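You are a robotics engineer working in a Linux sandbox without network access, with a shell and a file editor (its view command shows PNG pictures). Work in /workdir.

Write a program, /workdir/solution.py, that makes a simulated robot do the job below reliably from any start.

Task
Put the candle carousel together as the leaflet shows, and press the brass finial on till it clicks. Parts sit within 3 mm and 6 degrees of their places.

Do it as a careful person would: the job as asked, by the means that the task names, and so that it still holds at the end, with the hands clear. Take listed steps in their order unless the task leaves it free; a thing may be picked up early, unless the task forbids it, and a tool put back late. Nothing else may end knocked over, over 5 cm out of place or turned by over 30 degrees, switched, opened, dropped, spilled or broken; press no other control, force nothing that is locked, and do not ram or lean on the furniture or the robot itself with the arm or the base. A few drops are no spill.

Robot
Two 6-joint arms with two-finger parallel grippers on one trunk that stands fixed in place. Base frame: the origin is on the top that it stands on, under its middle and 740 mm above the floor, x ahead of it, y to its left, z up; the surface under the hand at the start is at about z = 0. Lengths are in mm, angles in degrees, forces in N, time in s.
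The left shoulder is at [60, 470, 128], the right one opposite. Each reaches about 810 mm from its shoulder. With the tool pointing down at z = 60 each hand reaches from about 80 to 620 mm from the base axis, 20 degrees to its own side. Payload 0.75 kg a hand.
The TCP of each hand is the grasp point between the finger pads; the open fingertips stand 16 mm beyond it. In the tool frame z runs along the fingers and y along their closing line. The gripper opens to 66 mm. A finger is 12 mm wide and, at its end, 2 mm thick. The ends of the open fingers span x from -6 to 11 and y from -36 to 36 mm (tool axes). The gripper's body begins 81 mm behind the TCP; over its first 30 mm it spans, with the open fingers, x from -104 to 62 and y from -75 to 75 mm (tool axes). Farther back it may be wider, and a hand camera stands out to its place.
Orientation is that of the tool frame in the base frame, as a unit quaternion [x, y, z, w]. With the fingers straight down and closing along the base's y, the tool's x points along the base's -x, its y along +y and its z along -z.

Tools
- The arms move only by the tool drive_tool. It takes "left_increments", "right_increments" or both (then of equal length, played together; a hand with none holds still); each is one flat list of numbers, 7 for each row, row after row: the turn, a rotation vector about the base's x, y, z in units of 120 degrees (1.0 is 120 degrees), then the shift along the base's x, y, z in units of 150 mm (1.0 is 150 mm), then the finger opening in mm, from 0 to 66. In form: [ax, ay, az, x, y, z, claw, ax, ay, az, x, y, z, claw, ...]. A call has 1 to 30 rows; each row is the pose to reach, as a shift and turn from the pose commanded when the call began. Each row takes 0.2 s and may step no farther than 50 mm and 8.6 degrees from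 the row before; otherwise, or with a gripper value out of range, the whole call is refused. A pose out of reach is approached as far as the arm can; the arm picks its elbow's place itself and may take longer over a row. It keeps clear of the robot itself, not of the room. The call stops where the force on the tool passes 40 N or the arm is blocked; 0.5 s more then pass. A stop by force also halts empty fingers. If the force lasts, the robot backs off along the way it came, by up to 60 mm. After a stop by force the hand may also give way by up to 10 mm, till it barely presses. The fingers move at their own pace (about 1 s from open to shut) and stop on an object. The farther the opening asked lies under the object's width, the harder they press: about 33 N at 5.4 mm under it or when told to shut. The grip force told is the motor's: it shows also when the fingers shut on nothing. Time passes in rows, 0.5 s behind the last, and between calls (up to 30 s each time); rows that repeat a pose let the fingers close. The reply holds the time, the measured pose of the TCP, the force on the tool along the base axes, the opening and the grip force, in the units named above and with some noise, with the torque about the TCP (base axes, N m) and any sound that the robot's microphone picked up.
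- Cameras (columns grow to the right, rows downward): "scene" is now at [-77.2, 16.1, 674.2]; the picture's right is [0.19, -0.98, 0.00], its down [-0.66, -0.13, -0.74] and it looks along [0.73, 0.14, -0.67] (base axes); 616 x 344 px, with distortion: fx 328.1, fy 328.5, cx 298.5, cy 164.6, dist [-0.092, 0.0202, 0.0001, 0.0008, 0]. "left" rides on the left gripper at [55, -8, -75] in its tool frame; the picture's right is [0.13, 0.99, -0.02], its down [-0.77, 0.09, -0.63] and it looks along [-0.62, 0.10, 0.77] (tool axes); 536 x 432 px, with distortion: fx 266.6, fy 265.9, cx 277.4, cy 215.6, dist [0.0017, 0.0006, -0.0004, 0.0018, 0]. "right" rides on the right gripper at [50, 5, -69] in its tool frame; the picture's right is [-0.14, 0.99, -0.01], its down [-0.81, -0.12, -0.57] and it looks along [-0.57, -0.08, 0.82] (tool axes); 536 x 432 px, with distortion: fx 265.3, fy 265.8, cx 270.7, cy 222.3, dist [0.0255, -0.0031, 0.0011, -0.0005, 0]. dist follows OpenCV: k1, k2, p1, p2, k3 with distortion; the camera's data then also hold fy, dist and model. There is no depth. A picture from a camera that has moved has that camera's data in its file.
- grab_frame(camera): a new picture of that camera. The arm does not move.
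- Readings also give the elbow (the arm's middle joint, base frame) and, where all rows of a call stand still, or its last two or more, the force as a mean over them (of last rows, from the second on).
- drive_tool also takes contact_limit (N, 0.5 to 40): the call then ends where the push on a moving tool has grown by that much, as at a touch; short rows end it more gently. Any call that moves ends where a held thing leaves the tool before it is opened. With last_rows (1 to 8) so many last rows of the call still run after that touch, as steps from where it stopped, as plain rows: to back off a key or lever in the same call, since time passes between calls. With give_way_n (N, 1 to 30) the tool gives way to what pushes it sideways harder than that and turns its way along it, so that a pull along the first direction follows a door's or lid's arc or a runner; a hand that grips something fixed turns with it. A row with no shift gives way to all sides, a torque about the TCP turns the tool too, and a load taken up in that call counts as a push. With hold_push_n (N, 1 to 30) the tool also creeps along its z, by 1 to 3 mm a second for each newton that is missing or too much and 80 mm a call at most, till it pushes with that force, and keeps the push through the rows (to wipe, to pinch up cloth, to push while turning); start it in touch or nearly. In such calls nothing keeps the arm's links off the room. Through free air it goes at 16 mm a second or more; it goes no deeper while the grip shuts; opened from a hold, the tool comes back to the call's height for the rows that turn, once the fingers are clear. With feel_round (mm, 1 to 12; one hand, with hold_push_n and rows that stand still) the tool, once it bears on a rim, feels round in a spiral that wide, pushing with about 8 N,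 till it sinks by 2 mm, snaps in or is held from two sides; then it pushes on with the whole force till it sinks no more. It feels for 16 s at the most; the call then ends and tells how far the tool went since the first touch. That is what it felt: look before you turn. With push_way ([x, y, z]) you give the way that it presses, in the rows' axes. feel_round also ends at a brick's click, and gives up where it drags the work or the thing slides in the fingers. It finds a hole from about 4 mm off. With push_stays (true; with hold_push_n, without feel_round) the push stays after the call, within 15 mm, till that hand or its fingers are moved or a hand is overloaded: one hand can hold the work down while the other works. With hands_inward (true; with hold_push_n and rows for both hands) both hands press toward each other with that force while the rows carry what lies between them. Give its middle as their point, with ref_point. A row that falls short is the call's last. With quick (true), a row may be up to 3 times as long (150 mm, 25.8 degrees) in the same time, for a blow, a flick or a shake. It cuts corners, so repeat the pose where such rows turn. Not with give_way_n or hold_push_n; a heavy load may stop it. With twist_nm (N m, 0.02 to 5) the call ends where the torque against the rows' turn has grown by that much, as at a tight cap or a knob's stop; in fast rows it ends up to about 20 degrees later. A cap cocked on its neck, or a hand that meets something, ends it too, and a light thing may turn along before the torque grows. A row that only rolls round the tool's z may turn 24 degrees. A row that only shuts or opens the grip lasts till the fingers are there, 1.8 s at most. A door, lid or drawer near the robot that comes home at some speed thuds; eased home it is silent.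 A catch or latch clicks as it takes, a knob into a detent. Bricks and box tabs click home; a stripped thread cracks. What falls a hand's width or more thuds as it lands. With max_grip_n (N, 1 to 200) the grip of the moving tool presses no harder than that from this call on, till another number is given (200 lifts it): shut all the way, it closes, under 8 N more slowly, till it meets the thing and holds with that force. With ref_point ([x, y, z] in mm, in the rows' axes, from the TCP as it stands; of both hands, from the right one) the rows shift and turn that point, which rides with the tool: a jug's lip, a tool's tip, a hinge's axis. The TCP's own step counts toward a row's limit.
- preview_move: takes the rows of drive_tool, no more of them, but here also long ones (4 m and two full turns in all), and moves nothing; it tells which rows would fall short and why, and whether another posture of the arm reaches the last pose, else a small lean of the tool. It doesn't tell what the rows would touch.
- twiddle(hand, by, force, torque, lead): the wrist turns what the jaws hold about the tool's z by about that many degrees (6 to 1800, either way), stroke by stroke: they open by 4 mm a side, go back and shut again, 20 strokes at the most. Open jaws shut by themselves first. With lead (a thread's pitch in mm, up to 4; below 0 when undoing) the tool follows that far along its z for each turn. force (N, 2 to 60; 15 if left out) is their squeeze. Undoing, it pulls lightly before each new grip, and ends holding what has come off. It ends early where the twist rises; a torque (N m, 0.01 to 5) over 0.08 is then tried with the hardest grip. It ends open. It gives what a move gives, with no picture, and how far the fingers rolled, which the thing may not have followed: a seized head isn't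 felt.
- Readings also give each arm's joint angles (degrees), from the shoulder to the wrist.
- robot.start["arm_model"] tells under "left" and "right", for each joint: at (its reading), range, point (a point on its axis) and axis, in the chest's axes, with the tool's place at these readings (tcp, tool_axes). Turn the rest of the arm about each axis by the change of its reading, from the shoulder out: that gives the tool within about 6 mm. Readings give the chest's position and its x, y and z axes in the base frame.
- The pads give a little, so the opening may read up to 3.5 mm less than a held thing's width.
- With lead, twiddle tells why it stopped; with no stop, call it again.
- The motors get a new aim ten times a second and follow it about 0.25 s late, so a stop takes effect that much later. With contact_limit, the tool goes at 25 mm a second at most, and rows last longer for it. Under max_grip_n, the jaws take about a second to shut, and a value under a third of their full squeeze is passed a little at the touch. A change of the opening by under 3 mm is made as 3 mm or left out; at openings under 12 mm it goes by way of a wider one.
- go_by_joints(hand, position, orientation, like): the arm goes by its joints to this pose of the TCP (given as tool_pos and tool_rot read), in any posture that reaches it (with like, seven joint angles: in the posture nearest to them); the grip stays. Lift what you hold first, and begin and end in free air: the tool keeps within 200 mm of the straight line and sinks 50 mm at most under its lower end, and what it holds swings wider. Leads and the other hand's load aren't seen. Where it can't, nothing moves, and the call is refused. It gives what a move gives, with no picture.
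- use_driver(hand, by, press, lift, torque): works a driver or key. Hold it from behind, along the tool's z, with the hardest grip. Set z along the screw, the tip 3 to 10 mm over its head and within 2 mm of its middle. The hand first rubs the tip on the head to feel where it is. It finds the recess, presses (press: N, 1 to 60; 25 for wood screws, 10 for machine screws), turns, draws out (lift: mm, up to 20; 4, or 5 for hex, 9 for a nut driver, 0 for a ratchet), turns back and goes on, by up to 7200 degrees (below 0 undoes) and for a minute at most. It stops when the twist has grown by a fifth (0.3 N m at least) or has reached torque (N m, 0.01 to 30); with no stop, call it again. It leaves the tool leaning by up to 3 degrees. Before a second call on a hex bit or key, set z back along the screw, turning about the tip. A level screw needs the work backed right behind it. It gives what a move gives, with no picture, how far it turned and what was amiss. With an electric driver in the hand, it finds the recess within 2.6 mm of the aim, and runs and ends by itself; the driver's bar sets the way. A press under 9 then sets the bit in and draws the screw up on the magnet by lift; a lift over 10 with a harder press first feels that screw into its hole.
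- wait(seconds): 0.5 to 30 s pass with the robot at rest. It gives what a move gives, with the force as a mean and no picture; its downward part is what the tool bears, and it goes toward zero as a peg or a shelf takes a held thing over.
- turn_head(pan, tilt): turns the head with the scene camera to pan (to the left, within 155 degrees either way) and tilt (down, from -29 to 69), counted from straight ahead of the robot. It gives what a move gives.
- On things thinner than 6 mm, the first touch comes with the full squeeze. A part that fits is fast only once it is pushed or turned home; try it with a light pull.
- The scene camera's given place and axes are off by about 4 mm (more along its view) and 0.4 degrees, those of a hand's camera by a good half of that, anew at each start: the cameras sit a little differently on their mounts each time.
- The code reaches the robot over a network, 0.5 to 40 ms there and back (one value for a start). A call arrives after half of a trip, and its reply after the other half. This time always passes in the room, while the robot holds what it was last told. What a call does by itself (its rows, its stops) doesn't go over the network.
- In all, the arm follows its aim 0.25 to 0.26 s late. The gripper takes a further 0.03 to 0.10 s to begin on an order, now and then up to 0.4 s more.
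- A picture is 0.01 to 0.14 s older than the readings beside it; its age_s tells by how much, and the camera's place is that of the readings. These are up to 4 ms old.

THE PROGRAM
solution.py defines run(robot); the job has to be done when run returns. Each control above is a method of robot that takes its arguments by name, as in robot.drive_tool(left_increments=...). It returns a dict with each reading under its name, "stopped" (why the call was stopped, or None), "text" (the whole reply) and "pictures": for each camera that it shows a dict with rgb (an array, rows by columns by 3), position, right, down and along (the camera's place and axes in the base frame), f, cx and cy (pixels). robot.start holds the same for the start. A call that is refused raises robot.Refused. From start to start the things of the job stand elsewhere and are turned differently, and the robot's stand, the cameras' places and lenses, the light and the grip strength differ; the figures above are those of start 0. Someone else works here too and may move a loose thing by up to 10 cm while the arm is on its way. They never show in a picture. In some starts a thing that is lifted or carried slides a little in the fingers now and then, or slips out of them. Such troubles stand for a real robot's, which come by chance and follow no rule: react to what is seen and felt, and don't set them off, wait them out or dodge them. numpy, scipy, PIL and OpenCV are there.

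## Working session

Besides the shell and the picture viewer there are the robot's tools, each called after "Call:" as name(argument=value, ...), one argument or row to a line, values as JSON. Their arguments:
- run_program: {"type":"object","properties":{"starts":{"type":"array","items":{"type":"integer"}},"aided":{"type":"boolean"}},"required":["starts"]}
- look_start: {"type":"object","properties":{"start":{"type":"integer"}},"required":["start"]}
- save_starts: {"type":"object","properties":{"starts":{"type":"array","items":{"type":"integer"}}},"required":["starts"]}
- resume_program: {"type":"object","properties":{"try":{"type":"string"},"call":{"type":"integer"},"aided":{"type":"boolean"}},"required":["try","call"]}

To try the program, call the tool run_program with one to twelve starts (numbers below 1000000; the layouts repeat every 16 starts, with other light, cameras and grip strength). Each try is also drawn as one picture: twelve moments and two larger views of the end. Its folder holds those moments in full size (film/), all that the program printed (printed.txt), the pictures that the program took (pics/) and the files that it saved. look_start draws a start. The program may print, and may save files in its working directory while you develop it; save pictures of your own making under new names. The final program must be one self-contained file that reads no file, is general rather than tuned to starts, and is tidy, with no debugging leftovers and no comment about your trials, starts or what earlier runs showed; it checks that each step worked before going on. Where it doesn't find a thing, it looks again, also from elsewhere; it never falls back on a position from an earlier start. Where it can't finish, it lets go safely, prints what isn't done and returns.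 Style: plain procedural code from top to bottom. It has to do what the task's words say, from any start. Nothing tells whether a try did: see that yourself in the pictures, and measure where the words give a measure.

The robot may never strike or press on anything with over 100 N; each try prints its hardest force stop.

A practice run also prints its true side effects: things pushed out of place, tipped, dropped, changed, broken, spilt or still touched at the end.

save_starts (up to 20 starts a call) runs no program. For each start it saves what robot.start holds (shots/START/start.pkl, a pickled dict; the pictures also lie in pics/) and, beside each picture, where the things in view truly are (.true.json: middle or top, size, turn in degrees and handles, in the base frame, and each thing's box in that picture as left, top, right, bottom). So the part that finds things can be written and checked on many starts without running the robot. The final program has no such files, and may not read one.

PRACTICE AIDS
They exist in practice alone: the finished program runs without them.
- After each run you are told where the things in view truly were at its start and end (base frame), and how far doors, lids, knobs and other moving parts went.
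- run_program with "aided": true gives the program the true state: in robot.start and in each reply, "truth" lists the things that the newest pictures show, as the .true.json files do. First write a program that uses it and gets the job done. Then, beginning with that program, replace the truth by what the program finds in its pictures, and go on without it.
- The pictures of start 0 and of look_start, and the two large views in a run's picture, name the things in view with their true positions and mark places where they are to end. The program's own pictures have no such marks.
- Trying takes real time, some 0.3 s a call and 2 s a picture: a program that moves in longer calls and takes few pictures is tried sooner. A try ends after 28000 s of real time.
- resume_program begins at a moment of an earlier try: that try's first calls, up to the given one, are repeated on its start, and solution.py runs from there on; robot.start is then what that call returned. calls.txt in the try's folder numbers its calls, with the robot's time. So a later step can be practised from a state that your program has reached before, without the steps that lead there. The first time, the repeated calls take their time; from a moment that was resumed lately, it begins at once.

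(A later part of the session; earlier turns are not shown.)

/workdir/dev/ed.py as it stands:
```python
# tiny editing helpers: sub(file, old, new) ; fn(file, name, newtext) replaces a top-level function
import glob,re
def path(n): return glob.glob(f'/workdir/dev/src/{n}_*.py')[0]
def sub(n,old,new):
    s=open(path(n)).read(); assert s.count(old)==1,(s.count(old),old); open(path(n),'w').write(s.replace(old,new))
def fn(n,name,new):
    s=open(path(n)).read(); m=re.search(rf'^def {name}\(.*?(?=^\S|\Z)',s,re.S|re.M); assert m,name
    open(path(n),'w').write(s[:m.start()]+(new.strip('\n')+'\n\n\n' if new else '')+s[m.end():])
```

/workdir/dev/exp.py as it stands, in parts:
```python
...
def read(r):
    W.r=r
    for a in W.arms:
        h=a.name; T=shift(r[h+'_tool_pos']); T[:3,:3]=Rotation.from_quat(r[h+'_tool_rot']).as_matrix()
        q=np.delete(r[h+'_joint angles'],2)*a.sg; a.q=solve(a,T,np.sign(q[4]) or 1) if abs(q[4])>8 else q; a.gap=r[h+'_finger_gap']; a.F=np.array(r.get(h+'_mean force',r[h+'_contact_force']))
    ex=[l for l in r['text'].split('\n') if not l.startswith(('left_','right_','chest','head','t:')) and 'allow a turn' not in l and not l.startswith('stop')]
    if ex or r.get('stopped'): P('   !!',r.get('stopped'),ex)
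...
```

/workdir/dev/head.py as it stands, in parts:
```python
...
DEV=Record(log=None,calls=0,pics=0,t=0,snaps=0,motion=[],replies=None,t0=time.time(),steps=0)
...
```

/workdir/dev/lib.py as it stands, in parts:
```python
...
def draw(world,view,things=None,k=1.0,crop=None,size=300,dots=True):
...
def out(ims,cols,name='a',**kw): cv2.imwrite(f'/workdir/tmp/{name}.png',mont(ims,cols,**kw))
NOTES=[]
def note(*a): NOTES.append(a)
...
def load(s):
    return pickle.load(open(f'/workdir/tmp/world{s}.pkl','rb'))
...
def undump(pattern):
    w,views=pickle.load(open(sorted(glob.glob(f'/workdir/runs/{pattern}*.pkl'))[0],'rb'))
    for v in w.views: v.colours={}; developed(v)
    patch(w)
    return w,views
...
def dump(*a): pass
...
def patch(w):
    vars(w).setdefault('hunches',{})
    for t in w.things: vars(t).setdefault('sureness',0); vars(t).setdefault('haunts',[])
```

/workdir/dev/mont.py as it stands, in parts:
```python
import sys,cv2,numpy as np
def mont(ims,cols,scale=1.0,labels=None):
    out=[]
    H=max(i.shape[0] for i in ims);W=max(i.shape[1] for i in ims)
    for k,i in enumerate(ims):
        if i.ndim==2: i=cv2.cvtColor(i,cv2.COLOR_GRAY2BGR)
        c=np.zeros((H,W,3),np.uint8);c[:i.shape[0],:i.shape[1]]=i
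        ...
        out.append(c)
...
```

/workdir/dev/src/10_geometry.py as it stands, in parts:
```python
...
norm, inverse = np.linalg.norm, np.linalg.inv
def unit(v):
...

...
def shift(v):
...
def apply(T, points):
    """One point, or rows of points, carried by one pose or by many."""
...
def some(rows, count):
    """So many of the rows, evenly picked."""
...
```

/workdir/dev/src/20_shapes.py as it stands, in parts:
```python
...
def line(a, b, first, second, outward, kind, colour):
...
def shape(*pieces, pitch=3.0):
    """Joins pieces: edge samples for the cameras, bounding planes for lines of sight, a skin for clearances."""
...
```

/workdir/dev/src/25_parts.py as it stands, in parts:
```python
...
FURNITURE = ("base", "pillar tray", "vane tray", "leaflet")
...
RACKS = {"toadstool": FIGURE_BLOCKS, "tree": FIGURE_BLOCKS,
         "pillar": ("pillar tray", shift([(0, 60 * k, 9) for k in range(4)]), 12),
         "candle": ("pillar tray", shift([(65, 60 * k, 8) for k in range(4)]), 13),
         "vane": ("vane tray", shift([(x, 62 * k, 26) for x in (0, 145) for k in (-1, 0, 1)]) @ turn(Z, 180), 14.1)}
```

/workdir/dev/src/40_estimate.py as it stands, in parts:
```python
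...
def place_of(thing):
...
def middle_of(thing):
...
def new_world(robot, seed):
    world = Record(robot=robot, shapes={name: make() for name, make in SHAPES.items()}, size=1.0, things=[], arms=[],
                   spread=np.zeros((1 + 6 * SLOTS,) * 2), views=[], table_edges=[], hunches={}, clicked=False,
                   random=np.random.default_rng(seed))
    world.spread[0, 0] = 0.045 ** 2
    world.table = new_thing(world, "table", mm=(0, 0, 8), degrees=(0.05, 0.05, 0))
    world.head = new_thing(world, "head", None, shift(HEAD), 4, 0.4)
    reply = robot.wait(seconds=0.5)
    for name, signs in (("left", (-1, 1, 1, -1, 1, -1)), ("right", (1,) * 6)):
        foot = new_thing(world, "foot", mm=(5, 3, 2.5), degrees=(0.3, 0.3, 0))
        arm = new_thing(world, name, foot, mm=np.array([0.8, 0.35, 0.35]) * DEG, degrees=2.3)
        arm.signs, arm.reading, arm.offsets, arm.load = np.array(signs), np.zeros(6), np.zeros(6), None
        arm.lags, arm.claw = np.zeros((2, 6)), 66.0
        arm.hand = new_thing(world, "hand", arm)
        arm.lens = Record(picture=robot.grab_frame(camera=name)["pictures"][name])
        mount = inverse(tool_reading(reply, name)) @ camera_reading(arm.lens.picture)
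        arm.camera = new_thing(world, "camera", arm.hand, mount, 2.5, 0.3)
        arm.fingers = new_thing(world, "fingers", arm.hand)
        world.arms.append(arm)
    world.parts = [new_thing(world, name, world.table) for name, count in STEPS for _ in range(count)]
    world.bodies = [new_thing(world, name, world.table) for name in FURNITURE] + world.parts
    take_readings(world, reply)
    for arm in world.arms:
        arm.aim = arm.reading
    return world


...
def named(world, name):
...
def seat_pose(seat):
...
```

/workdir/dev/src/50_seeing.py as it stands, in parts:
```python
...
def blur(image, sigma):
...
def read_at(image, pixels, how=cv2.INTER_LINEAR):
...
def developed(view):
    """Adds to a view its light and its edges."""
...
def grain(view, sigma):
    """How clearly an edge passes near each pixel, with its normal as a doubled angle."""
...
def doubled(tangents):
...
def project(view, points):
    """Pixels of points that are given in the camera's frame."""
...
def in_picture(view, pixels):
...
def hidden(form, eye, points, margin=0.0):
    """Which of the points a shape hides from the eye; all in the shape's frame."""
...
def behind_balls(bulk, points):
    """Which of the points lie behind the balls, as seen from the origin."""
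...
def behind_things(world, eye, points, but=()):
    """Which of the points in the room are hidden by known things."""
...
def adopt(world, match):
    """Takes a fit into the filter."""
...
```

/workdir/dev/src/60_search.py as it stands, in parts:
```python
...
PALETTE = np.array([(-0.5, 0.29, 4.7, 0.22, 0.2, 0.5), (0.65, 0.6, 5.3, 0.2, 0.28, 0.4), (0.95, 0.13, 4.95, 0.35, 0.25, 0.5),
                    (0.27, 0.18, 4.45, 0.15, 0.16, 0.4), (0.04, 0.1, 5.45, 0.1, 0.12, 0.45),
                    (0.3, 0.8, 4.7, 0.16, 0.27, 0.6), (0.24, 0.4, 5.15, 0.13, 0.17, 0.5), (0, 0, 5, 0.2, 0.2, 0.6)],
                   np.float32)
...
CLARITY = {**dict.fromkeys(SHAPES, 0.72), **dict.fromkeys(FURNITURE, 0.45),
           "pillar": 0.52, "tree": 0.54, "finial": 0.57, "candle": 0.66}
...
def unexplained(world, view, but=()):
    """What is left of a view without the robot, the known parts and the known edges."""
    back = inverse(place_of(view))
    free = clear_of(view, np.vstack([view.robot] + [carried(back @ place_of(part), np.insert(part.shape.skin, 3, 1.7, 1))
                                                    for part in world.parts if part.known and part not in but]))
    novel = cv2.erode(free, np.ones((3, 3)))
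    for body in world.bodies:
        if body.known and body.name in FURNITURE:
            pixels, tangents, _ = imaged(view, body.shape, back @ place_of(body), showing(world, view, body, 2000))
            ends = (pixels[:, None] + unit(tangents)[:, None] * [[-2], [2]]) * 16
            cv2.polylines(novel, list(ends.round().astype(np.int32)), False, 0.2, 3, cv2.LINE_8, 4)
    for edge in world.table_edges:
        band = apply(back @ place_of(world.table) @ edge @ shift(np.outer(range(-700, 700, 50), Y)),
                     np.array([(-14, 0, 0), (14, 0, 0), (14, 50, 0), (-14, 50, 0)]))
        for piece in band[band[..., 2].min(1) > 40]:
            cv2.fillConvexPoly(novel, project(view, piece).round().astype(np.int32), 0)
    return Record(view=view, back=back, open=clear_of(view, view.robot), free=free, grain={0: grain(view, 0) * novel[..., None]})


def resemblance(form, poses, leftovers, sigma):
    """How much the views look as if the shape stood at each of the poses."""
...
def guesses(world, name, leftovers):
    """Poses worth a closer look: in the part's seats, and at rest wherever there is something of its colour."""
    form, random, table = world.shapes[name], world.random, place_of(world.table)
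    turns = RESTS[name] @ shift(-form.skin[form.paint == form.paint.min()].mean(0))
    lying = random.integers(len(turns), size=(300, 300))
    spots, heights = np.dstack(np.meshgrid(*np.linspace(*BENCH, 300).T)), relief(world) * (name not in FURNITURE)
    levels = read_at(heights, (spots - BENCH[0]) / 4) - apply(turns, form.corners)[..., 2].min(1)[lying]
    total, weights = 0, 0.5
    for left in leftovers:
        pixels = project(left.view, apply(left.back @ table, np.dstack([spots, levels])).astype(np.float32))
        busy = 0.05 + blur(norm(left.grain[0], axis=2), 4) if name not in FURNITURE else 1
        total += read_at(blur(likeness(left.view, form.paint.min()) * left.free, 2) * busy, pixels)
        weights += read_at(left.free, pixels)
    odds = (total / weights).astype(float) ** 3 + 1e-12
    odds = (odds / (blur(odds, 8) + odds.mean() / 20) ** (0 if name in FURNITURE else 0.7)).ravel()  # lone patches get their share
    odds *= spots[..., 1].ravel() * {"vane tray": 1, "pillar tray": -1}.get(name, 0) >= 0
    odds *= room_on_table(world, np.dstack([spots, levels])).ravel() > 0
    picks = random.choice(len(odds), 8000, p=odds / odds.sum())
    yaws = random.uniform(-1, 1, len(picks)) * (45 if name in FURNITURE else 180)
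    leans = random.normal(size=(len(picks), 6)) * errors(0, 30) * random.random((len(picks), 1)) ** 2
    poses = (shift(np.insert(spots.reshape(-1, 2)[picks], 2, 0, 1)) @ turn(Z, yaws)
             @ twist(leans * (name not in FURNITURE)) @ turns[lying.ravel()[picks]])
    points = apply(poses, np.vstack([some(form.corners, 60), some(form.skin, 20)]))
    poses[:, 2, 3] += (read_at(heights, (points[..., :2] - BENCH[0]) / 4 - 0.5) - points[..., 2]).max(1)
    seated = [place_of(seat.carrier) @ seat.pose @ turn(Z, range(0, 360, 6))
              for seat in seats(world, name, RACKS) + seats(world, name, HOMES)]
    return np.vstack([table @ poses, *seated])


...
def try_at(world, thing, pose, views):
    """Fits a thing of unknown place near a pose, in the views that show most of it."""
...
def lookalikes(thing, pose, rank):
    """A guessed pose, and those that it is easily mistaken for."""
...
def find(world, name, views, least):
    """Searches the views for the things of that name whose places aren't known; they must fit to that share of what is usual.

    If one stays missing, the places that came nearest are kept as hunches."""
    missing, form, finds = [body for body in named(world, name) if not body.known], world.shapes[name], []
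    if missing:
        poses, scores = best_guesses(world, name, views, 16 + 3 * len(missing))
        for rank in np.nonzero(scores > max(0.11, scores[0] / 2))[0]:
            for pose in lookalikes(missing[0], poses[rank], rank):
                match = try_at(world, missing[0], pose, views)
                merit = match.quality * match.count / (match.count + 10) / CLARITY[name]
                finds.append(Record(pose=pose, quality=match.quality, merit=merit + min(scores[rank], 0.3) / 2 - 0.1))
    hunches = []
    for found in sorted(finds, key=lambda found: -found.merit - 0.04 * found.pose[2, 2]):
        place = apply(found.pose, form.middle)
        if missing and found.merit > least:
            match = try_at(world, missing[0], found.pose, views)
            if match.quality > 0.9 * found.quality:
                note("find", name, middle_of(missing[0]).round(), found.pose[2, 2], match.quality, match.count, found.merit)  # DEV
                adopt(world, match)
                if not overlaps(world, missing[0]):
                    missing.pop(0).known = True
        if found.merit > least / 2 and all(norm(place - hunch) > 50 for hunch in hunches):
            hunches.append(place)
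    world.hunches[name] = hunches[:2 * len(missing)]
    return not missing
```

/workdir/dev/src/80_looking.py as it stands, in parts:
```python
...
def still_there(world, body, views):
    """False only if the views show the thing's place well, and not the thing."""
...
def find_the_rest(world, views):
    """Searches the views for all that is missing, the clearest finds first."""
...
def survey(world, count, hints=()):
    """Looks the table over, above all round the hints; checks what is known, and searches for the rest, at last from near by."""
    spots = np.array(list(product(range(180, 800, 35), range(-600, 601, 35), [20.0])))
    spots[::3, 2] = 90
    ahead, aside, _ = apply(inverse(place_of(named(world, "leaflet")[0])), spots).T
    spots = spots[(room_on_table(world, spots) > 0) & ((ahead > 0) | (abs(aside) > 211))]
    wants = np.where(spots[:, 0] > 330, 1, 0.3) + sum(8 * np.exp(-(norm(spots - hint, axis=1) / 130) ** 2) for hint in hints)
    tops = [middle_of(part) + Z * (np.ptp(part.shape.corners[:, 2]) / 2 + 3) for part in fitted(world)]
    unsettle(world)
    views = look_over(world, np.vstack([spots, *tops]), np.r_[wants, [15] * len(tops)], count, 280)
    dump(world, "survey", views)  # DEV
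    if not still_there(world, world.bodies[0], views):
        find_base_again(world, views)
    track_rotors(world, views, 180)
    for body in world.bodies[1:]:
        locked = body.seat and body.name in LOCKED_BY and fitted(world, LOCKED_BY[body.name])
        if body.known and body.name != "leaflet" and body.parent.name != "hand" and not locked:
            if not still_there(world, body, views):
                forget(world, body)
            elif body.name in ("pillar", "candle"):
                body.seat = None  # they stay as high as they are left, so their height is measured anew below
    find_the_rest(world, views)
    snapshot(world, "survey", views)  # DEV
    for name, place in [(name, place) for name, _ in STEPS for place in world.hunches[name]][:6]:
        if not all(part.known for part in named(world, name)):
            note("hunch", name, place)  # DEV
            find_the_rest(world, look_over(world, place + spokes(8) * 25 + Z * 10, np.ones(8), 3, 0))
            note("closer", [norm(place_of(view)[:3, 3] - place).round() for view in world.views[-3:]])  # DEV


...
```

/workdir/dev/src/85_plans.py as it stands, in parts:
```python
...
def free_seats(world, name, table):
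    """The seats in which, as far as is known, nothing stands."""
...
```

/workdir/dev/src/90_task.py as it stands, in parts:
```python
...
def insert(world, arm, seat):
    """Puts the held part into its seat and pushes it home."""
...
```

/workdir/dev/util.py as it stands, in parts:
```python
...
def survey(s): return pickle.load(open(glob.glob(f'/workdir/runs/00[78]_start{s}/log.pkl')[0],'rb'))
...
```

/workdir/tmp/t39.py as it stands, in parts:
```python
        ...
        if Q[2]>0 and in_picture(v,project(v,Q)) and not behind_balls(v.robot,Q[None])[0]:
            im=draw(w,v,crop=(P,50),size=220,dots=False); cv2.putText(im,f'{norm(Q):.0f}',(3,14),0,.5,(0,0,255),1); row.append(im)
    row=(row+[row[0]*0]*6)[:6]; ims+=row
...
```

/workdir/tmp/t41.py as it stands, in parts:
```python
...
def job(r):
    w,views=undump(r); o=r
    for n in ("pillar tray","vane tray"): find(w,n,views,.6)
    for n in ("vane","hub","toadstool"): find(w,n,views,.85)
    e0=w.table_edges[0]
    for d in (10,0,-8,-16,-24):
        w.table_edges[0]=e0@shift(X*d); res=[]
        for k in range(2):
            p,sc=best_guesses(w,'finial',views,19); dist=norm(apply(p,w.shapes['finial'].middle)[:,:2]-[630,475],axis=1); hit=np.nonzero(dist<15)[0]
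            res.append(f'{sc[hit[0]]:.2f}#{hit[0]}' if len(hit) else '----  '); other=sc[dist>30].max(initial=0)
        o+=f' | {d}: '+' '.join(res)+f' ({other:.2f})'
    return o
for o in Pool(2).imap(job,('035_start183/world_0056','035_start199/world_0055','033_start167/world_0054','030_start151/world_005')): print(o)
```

```bash
cd /workdir && python3 - <<'E'
import sys; sys.path.insert(0,'dev')
from ed import *
sub(60,'''    for edge in world.table_edges:
        band = apply(back @ place_of(world.table) @ edge @ shift(np.outer(range(-700, 700, 50), Y)),
                     np.array([(-14, 0, 0), (14, 0, 0), (14, 50, 0), (-14, 50, 0)]))
        for piece in band[band[..., 2].min(1) > 40]:
            cv2.fillConvexPoly(novel, project(view, piece).round().astype(np.int32), 0)
''','''    border = np.zeros_like(grain(view, 0))
    for edge in world.table_edges:
        band = apply(back @ place_of(world.table) @ edge @ shift(np.outer(range(-700, 700, 50), Y)),
                     np.array([(-24, 0, 0), (24, 0, 0), (24, 50, 0), (-24, 50, 0)]))
        for piece in project(view, band[band[..., 2].min(1) > 40]):
            cv2.fillConvexPoly(border, piece.round().astype(np.int32), doubled(piece[2] - piece[1]).tolist())
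    novel *= (border * grain(view, 0)).sum(2) <= 0.8 * norm(grain(view, 0), axis=2)
''')
sub(60,"np.dstack([spots, levels])).ravel() > 0","np.dstack([spots, levels])).ravel() > -20")
sub(60,'''        for rank in np.nonzero(scores > max(0.11, scores[0] / 2))[0]:
            for pose in lookalikes(missing[0], poses[rank], rank):
                match = try_at(world, missing[0], pose, views)
                merit = match.quality * match.count / (match.count + 10) / CLARITY[name]
                finds.append(Record(pose=pose, quality=match.quality, merit=merit + min(scores[rank], 0.3) / 2 - 0.1))
''','''        for rank in np.nonzero(scores > max(0.06, scores[0] / 2))[0]:
            for pose in lookalikes(missing[0], poses[rank], rank):
                match = try_at(world, missing[0], pose, views)
                merit = match.quality * match.count / (match.count + 10) / CLARITY[name] + min(scores[rank], 0.3) / 2 - 0.1
                finds.append(Record(pose=pose, quality=match.quality, merit=merit * min(1, scores[rank] / 0.12)))
''')
sub(60,"    world.hunches[name] = hunches[:2 * len(missing)]\n","""    hunches.sort(key=lambda hunch: sum(norm(hunch - place) < 30 for place in world.inspected))
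    world.hunches[name] = hunches[:2 * len(missing)]
""")
sub(60,"the places that came nearest are kept as hunches.","the places that came nearest are kept as hunches, those not yet inspected first.")
sub(80,'''            note("hunch", name, place)  # DEV
''','''            note("hunch", name, place)  # DEV
            world.inspected.append(place)
''')
sub(40,"hunches={}, clicked=False,\n                   random","hunches={}, inspected=[],\n                   clicked=False, random")
E
sed -i "s/vars(w).setdefault('hunches',{})/vars(w).setdefault('hunches',{}); vars(w).setdefault('inspected',[])/" dev/lib.py
python3 - <<'E'
s=open('/workdir/tmp/t41.py').read()
s=s.replace("""+f' ({other:.2f})'""","""+f' ({other:.2f})'
        f=w.parts[-1]; ok=find(w,'finial',views,.8); o+=f' {middle_of(f)[:2].round()} {NOTES[-1][-1]:.2f}' if ok else f' H{[h[:2].round() for h in w.hunches["finial"]]}'; f.known=False; o+='\\n    '""")
open('/workdir/tmp/t41.py','w').write(s)
E
time python3 tmp/t41.py
```

```text
035_start183/world_0056 | 10: 0.15#0 0.17#0 (0.09) [629. 472.] 0.96
     | 0: 0.15#0 0.14#0 (0.08) [629. 472.] 0.95
     | -8: 0.15#0 0.14#0 (0.11) [629. 472.] 0.97
     | -16: 0.16#0 0.15#0 (0.08) [629. 472.] 0.94
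     | -24: 0.15#0 0.15#0 (0.09) [630. 472.] 0.95
    
035_start199/world_0055 | 10: 0.25#0 0.24#0 (0.14) [632. 476.] 1.04
     | 0: 0.24#0 0.25#0 (0.14) [632. 476.] 1.03
     | -8: 0.22#0 0.20#0 (0.15) [632. 476.] 1.03
     | -16: 0.23#0 0.22#0 (0.14) [632. 476.] 1.03
     | -24: 0.25#0 0.25#0 (0.15) [631. 476.] 1.02
    
033_start167/world_0054 | 10: 0.21#0 0.19#0 (0.13) [629. 476.] 0.89
     | 0: 0.22#0 0.19#0 (0.13) [629. 476.] 0.86
     | -8: 0.18#0 0.19#0 (0.12) [629. 476.] 0.88
     | -16: 0.18#0 0.19#0 (0.16) [629. 476.] 0.84
     | -24: 0.21#0 0.19#0 (0.17) [629. 476.] 0.83
    
030_start151/world_005 | 10: 0.22#0 0.21#0 (0.15) [633. 478.] 0.93
     | 0: 0.22#0 0.24#0 (0.15) [633. 478.] 0.93
     | -8: 0.19#0 0.21#0 (0.13) [633. 479.] 0.85
     | -16: 0.20#0 0.20#0 (0.15) [633. 478.] 0.89
     | -24: 0.23#0 0.19#0 (0.12) [633. 478.] 0.92
    
real	1m52.729s
user	3m41.186s
sys	0m1.398s
```

```bash
cd /workdir && ls tmp/world*.pkl | wc -l; (python3 tmp/t7.py '03[0135]_start*' '026_start*' > tmp/t7_new.txt 2>&1; echo done >> tmp/t7_new.txt)
```

```text
0ls: cannot access 'tmp/world*.pkl': No such file or directory
```

```bash
cd /workdir && ls tmp | head -80; ls shots | head -30; ls runs | wc -l; du -sh runs; df -h /workdir | tail -1
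```

```text
a.png
armm.pkl
b.png
b1.png
c.png
cands.pkl
col.npy
e.py
e1.py
e2.py
e3.py
e4.py
e5.py
e6.py
e7.py
e8.py
e9.py
e_leaf.py
ed1.py
ed2.py
ed3.py
ed4.py
fin
lag.pkl
lag.py
lenses.pkl
log.txt
m_candle.pkl
m_cross.pkl
m_finial.pkl
m_hub.pkl
m_left.pkl
m_pillar.pkl
m_right.pkl
m_spindle.pkl
m_stand.pkl
m_toad.pkl
m_tree.pkl
m_vane.pkl
motion.pkl
o.txt
o1.txt
o2.txt
plan.out
r137.txt
replay120.txt
replay121.txt
replay122.txt
replay123.txt
replay124.txt
replay125.txt
replay126.txt
replies.pkl
rp160.txt
rp172.txt
snaps.pkl
sw.npy
t.py
t1.py
t10.py
t11.py
t12.py
t13.py
t14.py
t15.py
t16.py
t17.py
t18.py
t19.py
t2.py
t20.py
t21.py
t22.py
t23.py
t24.py
t25.py
t26.py
t27.py
t28.py
t29.py
0
1
10
1002
11
12
13
14
15
16
17
18
19
2
20
21
22
23
24
25
26
27
28
29
3
30
31
32
4
48
153
16G	runs
/dev/vda        252G   18G   64G  22% /
```

```bash
cd /workdir && cat > tmp/t7.py <<'E'
# search regression: redo the first survey's search, compare with what the (successful) run found
import sys; sys.path.insert(0,'dev')
import lib
from lib import *
from multiprocessing import Pool
def job(f):
    s=int(re.search(r'start(\d+)',f)[1]); w,views=undump(f[5:-4]); t0=time.time(); call=int(f[-15:-11]); ref=[]
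    for l in open(os.path.dirname(f)+'/log.txt'):
        m=re.match(r'#(\d+) find ([a-z ]+) \[(.*?)\]',l)
        if m: ref.append((int(m[1]),m[2],np.array(m[3].split(),float)))
    lo=lib.look_over; n=[0]
    class Stop(Exception): pass
    def look(*a):
        n[0]+=1
        if n[0]>1: raise Stop
        return views
    lib.look_over=look
    try: survey(w,10)
    except Stop: pass
    finally: lib.look_over=lo
    old=sum(c==call and nm not in FURNITURE for c,nm,_ in ref)
    o=f'{f[5:8]}/{s}({s%16}) {time.time()-t0:.0f}s old {old} new {sum(p.known for p in w.parts)}'
    for b in w.bodies[1:]:
        if b.name=='leaflet': continue
        if not b.known:
            o+=f' | MISS {b.name} '+str([min([norm(h-p) for _,nm,p in ref if nm==b.name]+[999]).round() if any(nm==b.name for _,nm,_ in ref) else h.round() for h in w.hunches[b.name]])
        elif min([norm(middle_of(b)-p) for _,nm,p in ref if nm==b.name]+[999])>15: o+=f' | ODD {b.name} {middle_of(b).round()}'
    return o
if __name__=='__main__':
    fs=[sorted(g)[0] for p in sys.argv[1:] for d in sorted(glob.glob('runs/'+p)) if (g:=glob.glob(d+'/world_*survey.pkl'))]
    for o in Pool(2).imap(job,fs): print(o,flush=True)
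E
(python3 tmp/t7.py '03[0135]_start*' '026_start*' > tmp/t7_new.txt 2>&1; echo done >> tmp/t7_new.txt); cat tmp/t7_new.txt
```

```text
Still running in the background as job /tmp/bash_jobs.1000/3f4812012715 (pid 6536).
```

```bash
cd /workdir && sed 's/np.float64//g' tmp/t7_new.txt
```

```text
030/148(4) 48s old 20 new 20
030/149(5) 47s old 20 new 20
030/150(6) 51s old 20 new 20
030/151(7) 56s old 20 new 20
030/155(11) 60s old 20 new 19 | MISS candle [(4.0)]
030/157(13) 54s old 20 new 20
030/160(0) 66s old 19 new 18 | MISS candle [(9.0), (6.0)] | MISS candle [(9.0), (6.0)]
030/172(12) 53s old 20 new 20
031/163(3) 61s old 20 new 20
031/164(4) 58s old 19 new 19 | MISS candle [(832.0)]
031/165(5) 60s old 19 new 19 | MISS candle [(3.0)]
031/168(8) 64s old 21 new 20
031/170(10) 55s old 20 new 20
031/171(11) 51s old 20 new 20
031/176(0) 59s old 20 new 20
031/188(12) 50s old 20 new 20
033/161(1) 58s old 20 new 20
033/162(2) 51s old 20 new 20
033/166(6) 51s old 20 new 20
033/167(7) 61s old 19 new 20
033/169(9) 50s old 20 new 20
033/173(13) 53s old 20 new 20
033/174(14) 52s old 20 new 20
033/175(15) 53s old 20 new 20
035/180(4) 59s old 13 new 16 | MISS pillar [(3.0), (1.0), (388.0)] | MISS pillar [(3.0), (1.0), (388.0)] | MISS candle [(12.0), (17.0)] | MISS candle [(12.0), (17.0)]
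035/183(7) 51s old 20 new 20
035/185(9) 52s old 20 new 20
035/186(10) 49s old 20 new 20
035/187(11) 49s old 20 new 20
035/196(4) 67s old 19 new 19 | MISS candle [(2.0)]
035/199(7) 65s old 20 new 20
035/215(7) 88s old 12 new 16 | MISS spindle [(3.0)] | MISS tree [array([323., 448.,  33.])] | MISS hub [(17.0)] | MISS finial []
026/144(0) 52s old 19 new 20 | ODD finial [544. 454.   7.]
026/145(1) 53s old 20 new 20
026/146(2) 51s old 20 new 20
026/147(3) 66s old 19 new 19 | MISS vane []
026/152(8) 57s old 20 new 20
026/153(9) 58s old 20 new 20
026/154(10) 54s old 20 new 20
026/156(12) 56s old 19 new 20
done
```

```bash
cd /workdir && for r in 031_start164:candle 026_start147:vane 030_start155:candle 030_start160:candle 035_start196:candle 031_start165:candle; do echo $r; grep -E " (find|hunch) ${r#*:} " runs/${r%:*}/log.txt | grep -v tray | cut -c1-80 | head -9; done
```

```text
031_start164:candle
#55 find candle [ 430. -343.   39.] 1.00 0.80 125 1.10
#55 find candle [ 432. -284.   46.] 1.00 0.75 142 1.04
#55 find candle [ 427. -402.   39.] 1.00 0.71 144 0.99
#657 find candle [ 422. -461.   39.] 1.00 0.86 81 1.12
026_start147:vane
#55 find vane [449. 238.  22.] 0.99 0.84 399 1.16
#55 find vane [436. 176.  23.] 1.00 0.81 410 1.11
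#55 find vane [595. 210.  23.] 1.00 0.78 344 1.10
#55 find vane [430. 112.  25.] 0.98 0.74 405 1.07
#55 find vane [582. 147.  24.] 1.00 0.75 354 1.04
#55 find vane [663.  53.   5.] 0.84 0.65 285 0.85
030_start155:candle
#57 find candle [ 414. -139.   32.] 1.00 0.76 162 1.09
#57 find candle [ 438. -209.   32.] 1.00 0.79 134 1.08
#57 find candle [ 439. -267.   30.] 1.00 0.75 118 1.02
#57 find candle [ 438. -326.   31.] 1.00 0.73 115 0.97
030_start160:candle
#58 find candle [ 429. -177.   50.] 1.00 0.73 166 1.02
#58 find candle [ 437. -338.   41.] 0.95 0.66 147 0.95
#58 find candle [ 434. -235.   50.] 1.00 0.60 160 0.90
#608 find candle [ 437. -289.   38.] 1.00 0.78 143 1.07
035_start196:candle
#53 find candle [ 424. -464.   40.] 1.00 0.74 134 1.05
#53 find candle [ 428. -404.   38.] 1.00 0.67 149 0.97
#53 find candle [ 435. -286.   39.] 1.00 0.72 124 0.97
#64 find candle [ 431. -344.   38.] 1.00 0.75 122 1.04
031_start165:candle
#55 find candle [ 392. -271.   36.] 1.00 0.80 160 1.14
#55 find candle [ 409. -338.   35.] 1.00 0.79 123 1.11
#55 find candle [ 400. -459.   35.] 1.00 0.79 137 1.10
#66 find candle [ 405. -400.   34.] 1.00 0.81 141 1.13
```

```bash
cd /workdir && cat > tmp/t42.py <<'E'
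import sys; sys.path.insert(0,'dev')
import lib
from lib import *
from multiprocessing import Pool
def job(a):
    r,name=a.split(':'); w,views=undump(r+'/world_00'); o=[r]; cur={}
    old=lib.best_guesses; ot=lib.try_at
    def bg(world,n,views,count):
        p,sc=old(world,n,views,count); cur['p'],cur['s']=p,sc
        if n==name: o.append(f'-- top {sc[:8]}')
        return p,sc
    def ta(world,thing,pose,views):
        m=ot(world,thing,pose,views)
        if thing.name==name and m.quality>.5:
            mid=apply(pose,thing.shape.middle); i=norm(apply(cur['p'],thing.shape.middle)-mid,axis=1).argmin()
            l=f'   {mid.round()} up {pose[2,2]:.2f} score {cur["s"][i]:.2f} q {m.quality:.2f} n {m.count}'
            if l not in o and sum(b.known for b in named(w,name))>0: o.append(l)
        return m
    lib.best_guesses,lib.try_at=bg,ta
    still_there(w,w.bodies[0],views); find_the_rest(w,views); lib.best_guesses,lib.try_at=old,ot
    o.append(str([middle_of(b).round() for b in named(w,name) if b.known]))
    return '\n'.join(o)
for o in Pool(2).imap(job,sys.argv[1:]): print(o)
E
python3 tmp/t42.py 030_start155:candle 030_start160:candle 031_start164:candle 026_start147:vane
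```

```text
030_start155
-- top [0.21 0.21 0.21 0.21 0.2  0.2  0.15 0.14]
   [ 438. -210.   32.] up 1.00 score 0.13 q 0.80 n 133
   [ 438. -269.   31.] up 1.00 score 0.13 q 0.73 n 121
   [ 438. -327.   31.] up 1.00 score 0.13 q 0.71 n 115
[array([ 414., -140.,   31.]), array([ 438., -210.,   31.]), array([ 438., -270.,   31.]), array([ 438., -328.,   31.])]
030_start160
-- top [0.16 0.15 0.14 0.14 0.14 0.13 0.13 0.13]
-- top [0.11 0.11 0.11 0.11 0.11 0.11 0.1  0.1 ]
   [ 440. -344.   40.] up 1.00 score 0.11 q 0.74 n 119
   [ 441. -345.   41.] up 1.00 score 0.11 q 0.69 n 118
   [ 441. -344.   40.] up 1.00 score 0.11 q 0.72 n 116
   [ 441. -344.   40.] up 1.00 score 0.11 q 0.68 n 120
   [ 438. -292.   50.] up 0.98 score 0.11 q 0.53 n 156
   [ 435. -337.   43.] up 0.96 score 0.11 q 0.56 n 162
   [ 436. -285.   53.] up 0.99 score 0.10 q 0.54 n 186
   [ 435. -283.   54.] up 0.98 score 0.10 q 0.56 n 184
   [ 436. -284.   55.] up 0.99 score 0.10 q 0.55 n 187
   [ 434. -236.   49.] up 0.99 score 0.10 q 0.62 n 147
   [ 440. -343.   44.] up 1.00 score 0.10 q 0.71 n 129
   [ 437. -244.   52.] up 0.89 score 0.08 q 0.52 n 159
-- top [0.09 0.09 0.08 0.08 0.08 0.08 0.08 0.07]
   [ 433. -234.   41.] up 1.00 score 0.09 q 0.79 n 133
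   [ 434. -237.   49.] up 0.99 score 0.09 q 0.61 n 148
   [ 431. -232.   39.] up 1.00 score 0.08 q 0.76 n 122
   [ 434. -233.   38.] up 1.00 score 0.08 q 0.77 n 125
   [ 432. -231.   39.] up 0.99 score 0.08 q 0.80 n 119
   [ 433. -233.   38.] up 1.00 score 0.08 q 0.79 n 126
   [ 433. -234.   43.] up 1.00 score 0.08 q 0.78 n 137
   [ 435. -285.   37.] up 1.00 score 0.07 q 0.70 n 124
   [ 434. -284.   39.] up 0.98 score 0.07 q 0.65 n 125
   [ 435. -283.   52.] up 0.99 score 0.06 q 0.64 n 168
   [ 433. -277.   49.] up 0.97 score 0.06 q 0.54 n 152
[array([ 429., -178.,   39.]), array([ 441., -344.,   39.])]
031_start164
-- top [0.21 0.2  0.2  0.19 0.19 0.18 0.17 0.17]
   [ 432. -284.   43.] up 0.99 score 0.15 q 0.76 n 131
   [ 426. -403.   39.] up 1.00 score 0.16 q 0.70 n 145
-- top [0.13 0.13 0.11 0.11 0.11 0.11 0.11 0.1 ]
-- top [0.14 0.14 0.13 0.13 0.12 0.12 0.12 0.11]
[array([ 430., -344.,   39.]), array([ 432., -285.,   39.]), array([ 427., -404.,   39.])]
026_start147
-- top [0.3  0.29 0.29 0.29 0.28 0.28 0.26 0.26]
   [436. 177.  24.] up 0.99 score 0.26 q 0.80 n 423
   [594. 210.  23.] up 1.00 score 0.29 q 0.78 n 342
   [582. 147.  23.] up 1.00 score 0.28 q 0.77 n 352
   [430. 113.  25.] up 0.98 score 0.30 q 0.73 n 421
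-- top [0.14 0.14 0.13 0.12 0.12 0.12 0.11 0.11]
-- top [0.19 0.16 0.14 0.13 0.13 0.13 0.12 0.12]
   [662.  55.   4.] up 0.89 score 0.19 q 0.60 n 292
   [660.  55.   5.] up -0.85 score 0.16 q 0.67 n 270
[array([448., 239.,  24.]), array([435., 177.,  24.]), array([594., 210.,  24.]), array([581., 148.,  24.]), array([429., 112.,  25.]), array([665.,  55.,   1.])]
```

```bash
cd /workdir && mkdir -p tmp/solved && cat > tmp/t43.py <<'E'
# solve each first survey from the logged finds; collect tints per thing and view
import sys; sys.path.insert(0,'dev')
import lib
from lib import *
from multiprocessing import Pool
def job(f):
    w,views=undump(f[5:-4]); 
    still_there(w,w.bodies[0],views); find_the_rest(w,views)
    for n in('candle','pillar'):
        for b in named(w,n):
            if not b.known:
                for seat in free_seats(w,n,RACKS):
                    m=try_at(w,b,seat_pose(seat),views)
                    if m.quality>CLARITY[n]*.9: adopt(w,m); b.known=True; break
    for v in w.views: v.light=v.grain=v.colours=None
    pickle.dump((w,views),open('tmp/solved/'+f.split('/')[1]+'.pk','wb'))
    return f.split('/')[1],[b.name for b in w.bodies if not b.known]
fs=[sorted(g)[0] for p in sys.argv[1:] for d in sorted(glob.glob('runs/'+p)) if (g:=glob.glob(d+'/world_*survey.pkl'))]
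for o in Pool(2).imap(job,fs):
    if o[1]: print(o,flush=True)
E
python3 tmp/t43.py '03[0135]_start*' '026_start*' '024_start*' > tmp/o.txt 2>&1; cat tmp/o.txt
```

```text
Still running in the background as job /tmp/bash_jobs.1000/79751148206b (pid 6941).
```

```bash
cd /workdir && cat tmp/o.txt; cat >> dev/lib.py <<'E'
def solved(name):
    w,views=pickle.load(open(name if '/' in name else f'/workdir/tmp/solved/{name}.pk','rb'))
    for v in w.views: v.colours={}; developed(v)
    patch(w)
    return w,views
E
cat > tmp/t44.py <<'E'
import sys; sys.path.insert(0,'dev')
from lib import *
from multiprocessing import Pool
def tint(c): r,g,b=np.moveaxis(np.log(c+8),-1,0); return np.stack([r-g,g-b,np.maximum(r,g)],-1)
def job(f):
    w,views=solved(f); rows=[]
    for k,v in enumerate(views):
        T=tint(blur(np.asarray(v.picture['rgb'],np.float32),1)); back=inverse(place_of(v)); eye=place_of(v)[:3,3]; row={'run':f[11:-3],'cam':v.arm.name if v.arm else 'scene','k':k,'all':T.mean((0,1)),'hi':T.reshape(-1,3)[T[...,2].ravel()>=np.percentile(T[...,2],95)].mean(0)}
        acc={}
        for b in w.bodies:
            if not b.known or norm(middle_of(b)-eye)>(520 if v.arm else 2000): continue
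            i=some(np.arange(len(b.shape.skin)),400); P=b.shape.skin[i]; M=back@place_of(b); W=apply(place_of(b),P); px=project(v,apply(M,P))
            ok=in_picture(v,px)&~hidden(b.shape,inverse(M)[:3,3],P,-.3)&~behind_balls(v.robot,apply(M,P))&~behind_things(w,eye,W,[b])
            for c in set(b.shape.paint[i]):
                s=ok&(b.shape.paint[i]==c)
                if s.sum()>15: acc.setdefault((b.name,int(c)),[]).append(read_at(T,px[s][None])[0])
        for key,a in acc.items(): row[key]=np.median(np.vstack(a),0)
        rows.append(row)
    return rows
R=sum(Pool(2).map(job,sorted(glob.glob('tmp/solved/*.pk'))),[]); pickle.dump(R,open('tmp/tints.pk','wb'))
keys=sorted({k for r in R for k in r if isinstance(k,tuple)})
for k in keys:
    A=np.array([r[k] for r in R if k in r and r['cam']!='scene']).reshape(-1,3)
    if len(A): print(k,len(A),A.mean(0),A.std(0),'pal',PALETTE[k[1]])
E
time python3 tmp/t44.py
```

```text
('035_start180', ['pillar', 'candle', 'candle'])
('035_start215', ['spindle', 'tree', 'toadstool', 'hub', 'finial'])
('024_start132', ['spindle'])
('base', 3) 274 [0.22 0.18 4.51] [0.08 0.09 0.17] pal [0.27 0.18 4.45 0.15 0.16 0.4 ]
('base', 5) 18 [0.25 0.55 4.7 ] [0.09 0.1  0.17] pal [0.3  0.8  4.7  0.16 0.27 0.6 ]
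('candle', 2) 348 [0.81 0.27 5.01] [0.12 0.15 0.19] pal [0.95 0.13 4.95 0.35 0.25 0.5 ]
('cross', 2) 305 [0.86 0.1  5.04] [0.12 0.15 0.13] pal [0.95 0.13 4.95 0.35 0.25 0.5 ]
('finial', 5) 187 [0.17 0.47 4.76] [0.08 0.14 0.18] pal [0.3  0.8  4.7  0.16 0.27 0.6 ]
('hub', 2) 192 [0.85 0.   4.9 ] [0.13 0.1  0.15] pal [0.95 0.13 4.95 0.35 0.25 0.5 ]
('leaflet', 4) 65 [0.03 0.06 5.  ] [0.05 0.06 0.21] pal [0.04 0.1  5.45 0.1  0.12 0.45]
('pillar', 6) 331 [0.26 0.42 5.01] [0.06 0.1  0.22] pal [0.24 0.4  5.15 0.13 0.17 0.5 ]
('pillar tray', 6) 343 [0.18 0.33 5.1 ] [0.05 0.06 0.13] pal [0.24 0.4  5.15 0.13 0.17 0.5 ]
('spindle', 4) 262 [0.05 0.12 5.42] [0.05 0.05 0.11] pal [0.04 0.1  5.45 0.1  0.12 0.45]
('spindle', 5) 216 [0.24 0.48 4.91] [0.08 0.15 0.19] pal [0.3  0.8  4.7  0.16 0.27 0.6 ]
('spindle', 6) 30 [0.22 0.39 5.19] [0.05 0.1  0.15] pal [0.24 0.4  5.15 0.13 0.17 0.5 ]
('toadstool', 1) 185 [0.5  0.34 5.19] [0.09 0.12 0.2 ] pal [0.65 0.6  5.3  0.2  0.28 0.4 ]
('toadstool', 4) 165 [-0.01  0.04  5.12] [0.06 0.06 0.24] pal [0.04 0.1  5.45 0.1  0.12 0.45]
('tree', 0) 199 [-0.39  0.28  4.66] [0.1  0.08 0.17] pal [-0.5   0.29  4.7   0.22  0.2   0.5 ]
('tree', 6) 83 [0.08 0.26 4.72] [0.09 0.1  0.19] pal [0.24 0.4  5.15 0.13 0.17 0.5 ]
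('vane', 6) 418 [0.14 0.32 5.17] [0.05 0.06 0.13] pal [0.24 0.4  5.15 0.13 0.17 0.5 ]
('vane tray', 6) 327 [0.15 0.29 5.  ] [0.04 0.05 0.13] pal [0.24 0.4  5.15 0.13 0.17 0.5 ]
real	0m59.876s
user	1m55.260s
sys	0m2.338s
```

```bash
cd /workdir && cat > tmp/t45.py <<'E'
import sys; sys.path.insert(0,'dev')
from lib import *
ims=[]
for r in sys.argv[1:]:
    w,views=solved(r); cs=named(w,'candle'); P=np.mean([middle_of(c) for c in cs],0); row=[]
    poses=np.array([place_of(c) for c in cs])
    for v in sorted(views,key=lambda v:norm(place_of(v)[:3,3]-P)):
        Q=apply(inverse(place_of(v)),P)
        if Q[2]>0 and in_picture(v,project(v,Q)):
            sc=resemblance(cs[0].shape,poses,[unexplained(w,v,cs)],0); print(r,v.arm and v.arm.name,norm(Q).round(),sc)
            im=draw(w,v,cs,crop=(P,120),size=330); cv2.putText(im,f'{norm(Q):.0f}',(3,14),0,.5,(0,0,255),1); row.append(im)
    print('all',resemblance(cs[0].shape,poses,[unexplained(w,v,cs) for v in views],0))
    ims+=(row+[row[0]*0]*4)[:4]
out(ims,4)
E
python3 tmp/t45.py 030_start160 031_start164
```

```text
030_start160 right 322.0 [0.13 0.08 0.05 0.06]
030_start160 right 338.0 [0.   0.02 0.01 0.01]
030_start160 right 394.0 [0.02 0.03 0.   0.01]
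030_start160 left 425.0 [0.1  0.01 0.01 0.01]
030_start160 right 432.0 [0.15 0.09 0.07 0.07]
030_start160 right 450.0 [0.01 0.07 0.01 0.01]
030_start160 left 534.0 [0.13 0.15 0.11 0.09]
030_start160 left 621.0 [0.08 0.03 0.07 0.07]
030_start160 left 769.0 [0.06 0.1  0.09 0.1 ]
030_start160 None 848.0 [0.16 0.01 0.07 0.13]
030_start160 left 891.0 [0.07 0.1  0.09 0.08]
030_start160 left 944.0 [0.01 0.02 0.07 0.05]
all [0.14 0.12 0.09 0.11]
031_start164 right 263.0 [0.05 0.01 0.07 0.07]
031_start164 right 274.0 [0.05 0.05 0.08 0.  ]
031_start164 right 311.0 [0.01 0.03 0.01 0.  ]
031_start164 right 365.0 [0.09 0.04 0.01 0.01]
031_start164 right 380.0 [0.02 0.06 0.01 0.01]
031_start164 right 400.0 [0.07 0.13 0.08 0.04]
031_start164 left 682.0 [0.19 0.14 0.19 0.17]
031_start164 left 768.0 [0.1  0.13 0.14 0.15]
031_start164 None 888.0 [0.05 0.05 0.03 0.01]
031_start164 left 982.0 [0.17 0.08 0.19 0.15]
031_start164 left 1003.0 [0.1  0.09 0.16 0.01]
all [0.14 0.12 0.16 0.11]
```

View /workdir/tmp/a.png

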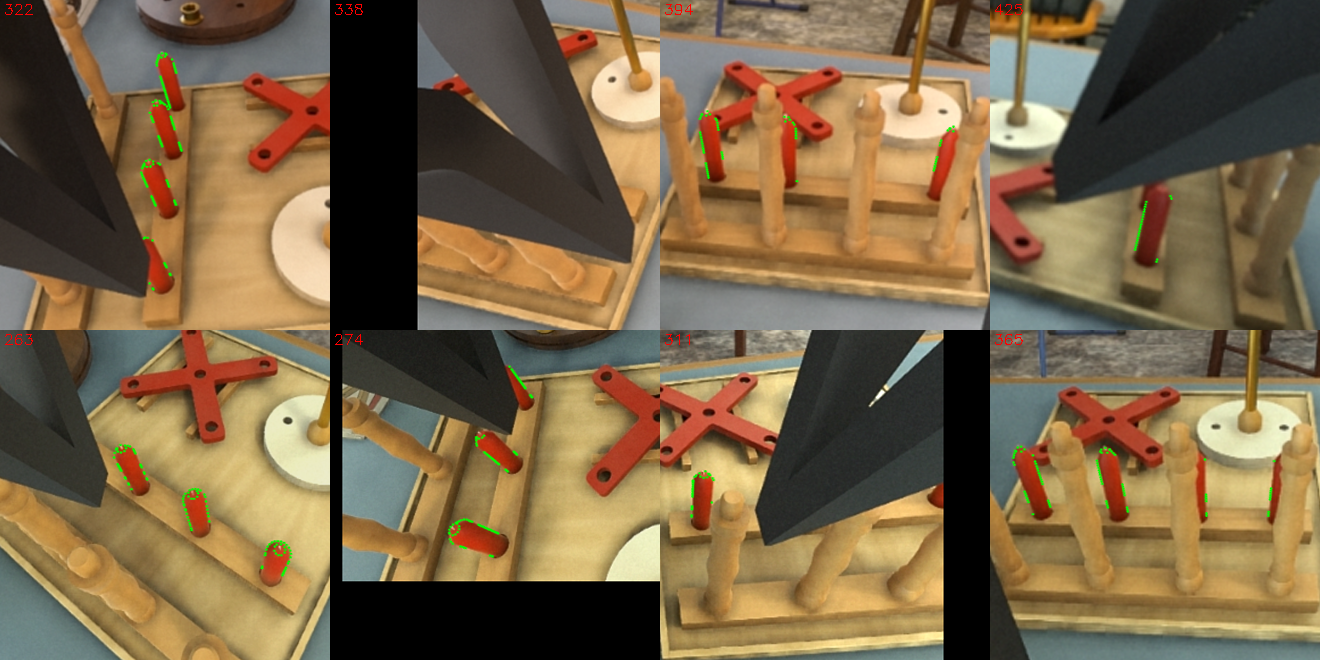

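```bash
cd /workdir && cat > tmp/t44.py <<'E'
import sys; sys.path.insert(0,'dev')
from lib import *
from multiprocessing import Pool
def tint(c): r,g,b=np.moveaxis(np.log(c+8),-1,0); return np.stack([r-g,g-b,np.maximum(r,g)],-1)
def job(f):
    w,views=solved(f); rows=[]
    for k,v in enumerate(views):
        if v.arm is None: continue
        T=tint(blur(np.asarray(v.picture['rgb'],np.float32),1)); back=inverse(place_of(v)); eye=place_of(v)[:3,3]
        for b in w.parts:
            if not b.known or norm(middle_of(b)-eye)>450: continue
            i=some(np.arange(len(b.shape.skin)),400); P=b.shape.skin[i]; M=back@place_of(b); W=apply(place_of(b),P); px=project(v,apply(M,P)); e=inverse(M)[:3,3]
            ok=in_picture(v,px)&~hidden(b.shape,e,P,-.3)&~behind_balls(v.robot,apply(M,P))&~behind_things(w,eye,W,[b])
            inner=hidden(b.shape,e,P+unit(P-e)*30,-2.0)
            for c in set(b.shape.paint[i]):
                s=ok&(b.shape.paint[i]==c)
                if s.sum()>15: rows.append((f[11:-3],v.arm.name,b.name,int(c),read_at(T,px[s][None])[0],inner[s]))
    return rows
R=sum(Pool(2).map(job,sorted(glob.glob('tmp/solved/*.pk'))),[]); pickle.dump(R,open('tmp/tints.pk','wb'))
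E
cat > tmp/t46.py <<'E'
import sys; sys.path.insert(0,'dev')
from lib import *
R=pickle.load(open('tmp/tints.pk','rb'))
for k in sorted({r[2:4] for r in R}):
    rs=[r for r in R if r[2:4]==k]; I=np.vstack([r[4][r[5]] for r in rs]); p=PALETTE[k[1]]
    per={}
    for r in rs: per.setdefault(r[:2],[]).append(r[4])
    L=np.array([np.exp(-.5*(((np.vstack(a)-p[:3])/p[3:])**2).sum(1)).mean() for a in per.values() if len(a)>2])
    if len(I) and len(L): print(k,f'inner {np.mean(np.hstack([r[5] for r in rs])):.2f}',I.mean(0),I.std(0),'pal',p,'like',np.percentile(L,[0,10,50,90]))
E
python3 tmp/t44.py; python3 tmp/t46.py; grep -n "RED" dev/src/2*.py
```

```text
('candle', 2) inner 0.41 [1.14 0.27 5.01] [0.22 0.25 0.26] pal [0.95 0.13 4.95 0.35 0.25 0.5 ] like [0.1  0.31 0.49 0.59]
('cross', 2) inner 0.61 [0.91 0.09 5.01] [0.16 0.15 0.24] pal [0.95 0.13 4.95 0.35 0.25 0.5 ] like [0.22 0.45 0.65 0.74]
('finial', 5) inner 0.29 [0.23 0.68 4.92] [0.08 0.16 0.31] pal [0.3  0.8  4.7  0.16 0.27 0.6 ] like [0.18 0.21 0.37 0.54]
('hub', 2) inner 0.63 [0.9  0.02 4.91] [0.14 0.11 0.29] pal [0.95 0.13 4.95 0.35 0.25 0.5 ] like [0.29 0.4  0.6  0.67]
('pillar', 6) inner 0.43 [0.28 0.48 5.06] [0.07 0.12 0.24] pal [0.24 0.4  5.15 0.13 0.17 0.5 ] like [0.28 0.41 0.63 0.75]
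('spindle', 4) inner 0.76 [0.05 0.12 5.39] [0.05 0.06 0.19] pal [0.04 0.1  5.45 0.1  0.12 0.45] like [0.32 0.52 0.74 0.87]
('spindle', 5) inner 0.32 [0.29 0.7  4.86] [0.09 0.21 0.23] pal [0.3  0.8  4.7  0.16 0.27 0.6 ] like [0.24 0.3  0.4  0.51]
('toadstool', 1) inner 0.29 [0.58 0.46 5.26] [0.14 0.2  0.23] pal [0.65 0.6  5.3  0.2  0.28 0.4 ] like [0.2  0.32 0.4  0.5 ]
('toadstool', 4) inner 0.35 [0.03 0.06 5.22] [0.11 0.07 0.27] pal [0.04 0.1  5.45 0.1  0.12 0.45] like [0.21 0.24 0.35 0.55]
('tree', 0) inner 0.38 [-0.49  0.33  4.64] [0.1  0.08 0.3 ] pal [-0.5   0.29  4.7   0.22  0.2   0.5 ] like [0.39 0.46 0.54 0.64]
('tree', 6) inner 0.11 [0.08 0.33 4.71] [0.12 0.07 0.24] pal [0.24 0.4  5.15 0.13 0.17 0.5 ] like [0.04 0.08 0.24 0.36]
('vane', 6) inner 0.20 [0.21 0.39 5.08] [0.06 0.08 0.23] pal [0.24 0.4  5.15 0.13 0.17 0.5 ] like [0.34 0.43 0.59 0.72]
dev/src/20_shapes.py:4:GREEN, ORANGE, RED, WALNUT, WHITE, BRASS, WOOD, GREY = range(8)  # the most telling colour first
dev/src/25_parts.py:34:    return shape(lathe([(6, 0), (7.05, 1.2), (7.05, 63.1), (3.1, 70.5)], RED))
dev/src/25_parts.py:39:    return shape(*(prism(end + [(-x, -y) for x, y in end], 0, 7.7, RED, turn(Z, a)) for a in (0, 90)),
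dev/src/25_parts.py:46:    return shape(lathe([(26.5, 0), (26.5, 15.7)], RED), hole(3.7, Z * 15.7), hole(3.7, 0 * Z, -Z),
```

```bash
cd /workdir && cat > tmp/t47.py <<'E'
import sys; sys.path.insert(0,'dev')
from lib import *
R=pickle.load(open('tmp/tints.pk','rb'))
im=np.full((560,1000,3),255,np.uint8)
def px(t): return int(350+t[0]*400),int(440-t[1]*400)
C={('candle',2):(0,0,255),('cross',2):(160,0,160),('hub',2):(255,0,0),('finial',5):(0,170,170),('pillar',6):(90,90,90),('vane',6):(170,170,170),('toadstool',1):(0,140,255),('tree',0):(0,160,0),('spindle',4):(200,200,0)}
for k,c in C.items():
    per={}
    for r in R:
        if r[2:4]==k: per.setdefault(r[:2],[]).append(r[4][r[5]])
    M=np.array([np.vstack(a).mean(0) for a in per.values() if len(np.vstack(a))>40])
    for m in M: cv2.circle(im,px(m),3,c,-1)
    print(k,len(M),M.min(0),M.max(0))
for p in PALETTE: cv2.ellipse(im,px(p),(int(p[3]*400),int(p[4]*400)),0,0,360,(0,0,0),1)
cv2.line(im,px((-1,0)),px((2,0)),(200,200,200)); cv2.line(im,px((0,-1)),px((0,2)),(200,200,200))
cv2.imwrite('tmp/a.png',im)
E
python3 tmp/t47.py
```

```text
('candle', 2) 66 [ 0.93 -0.16  4.36] [1.36 0.83 5.19]
('cross', 2) 62 [ 0.64 -0.21  4.73] [1.17 0.51 5.23]
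('hub', 2) 47 [ 0.72 -0.22  4.72] [1.1  0.28 5.22]
('finial', 5) 47 [0.13 0.49 4.67] [0.35 0.98 5.24]
('pillar', 6) 67 [0.16 0.22 4.24] [0.43 0.72 5.29]
('vane', 6) 74 [0.14 0.25 4.87] [0.36 0.6  5.38]
('toadstool', 1) 46 [0.41 0.24 5.07] [0.7  0.8  5.53]
('tree', 0) 48 [-0.68  0.22  4.22] [-0.33  0.45  5.05]
('spindle', 4) 46 [-0.04  0.03  5.17] [0.17 0.22 5.53]
```

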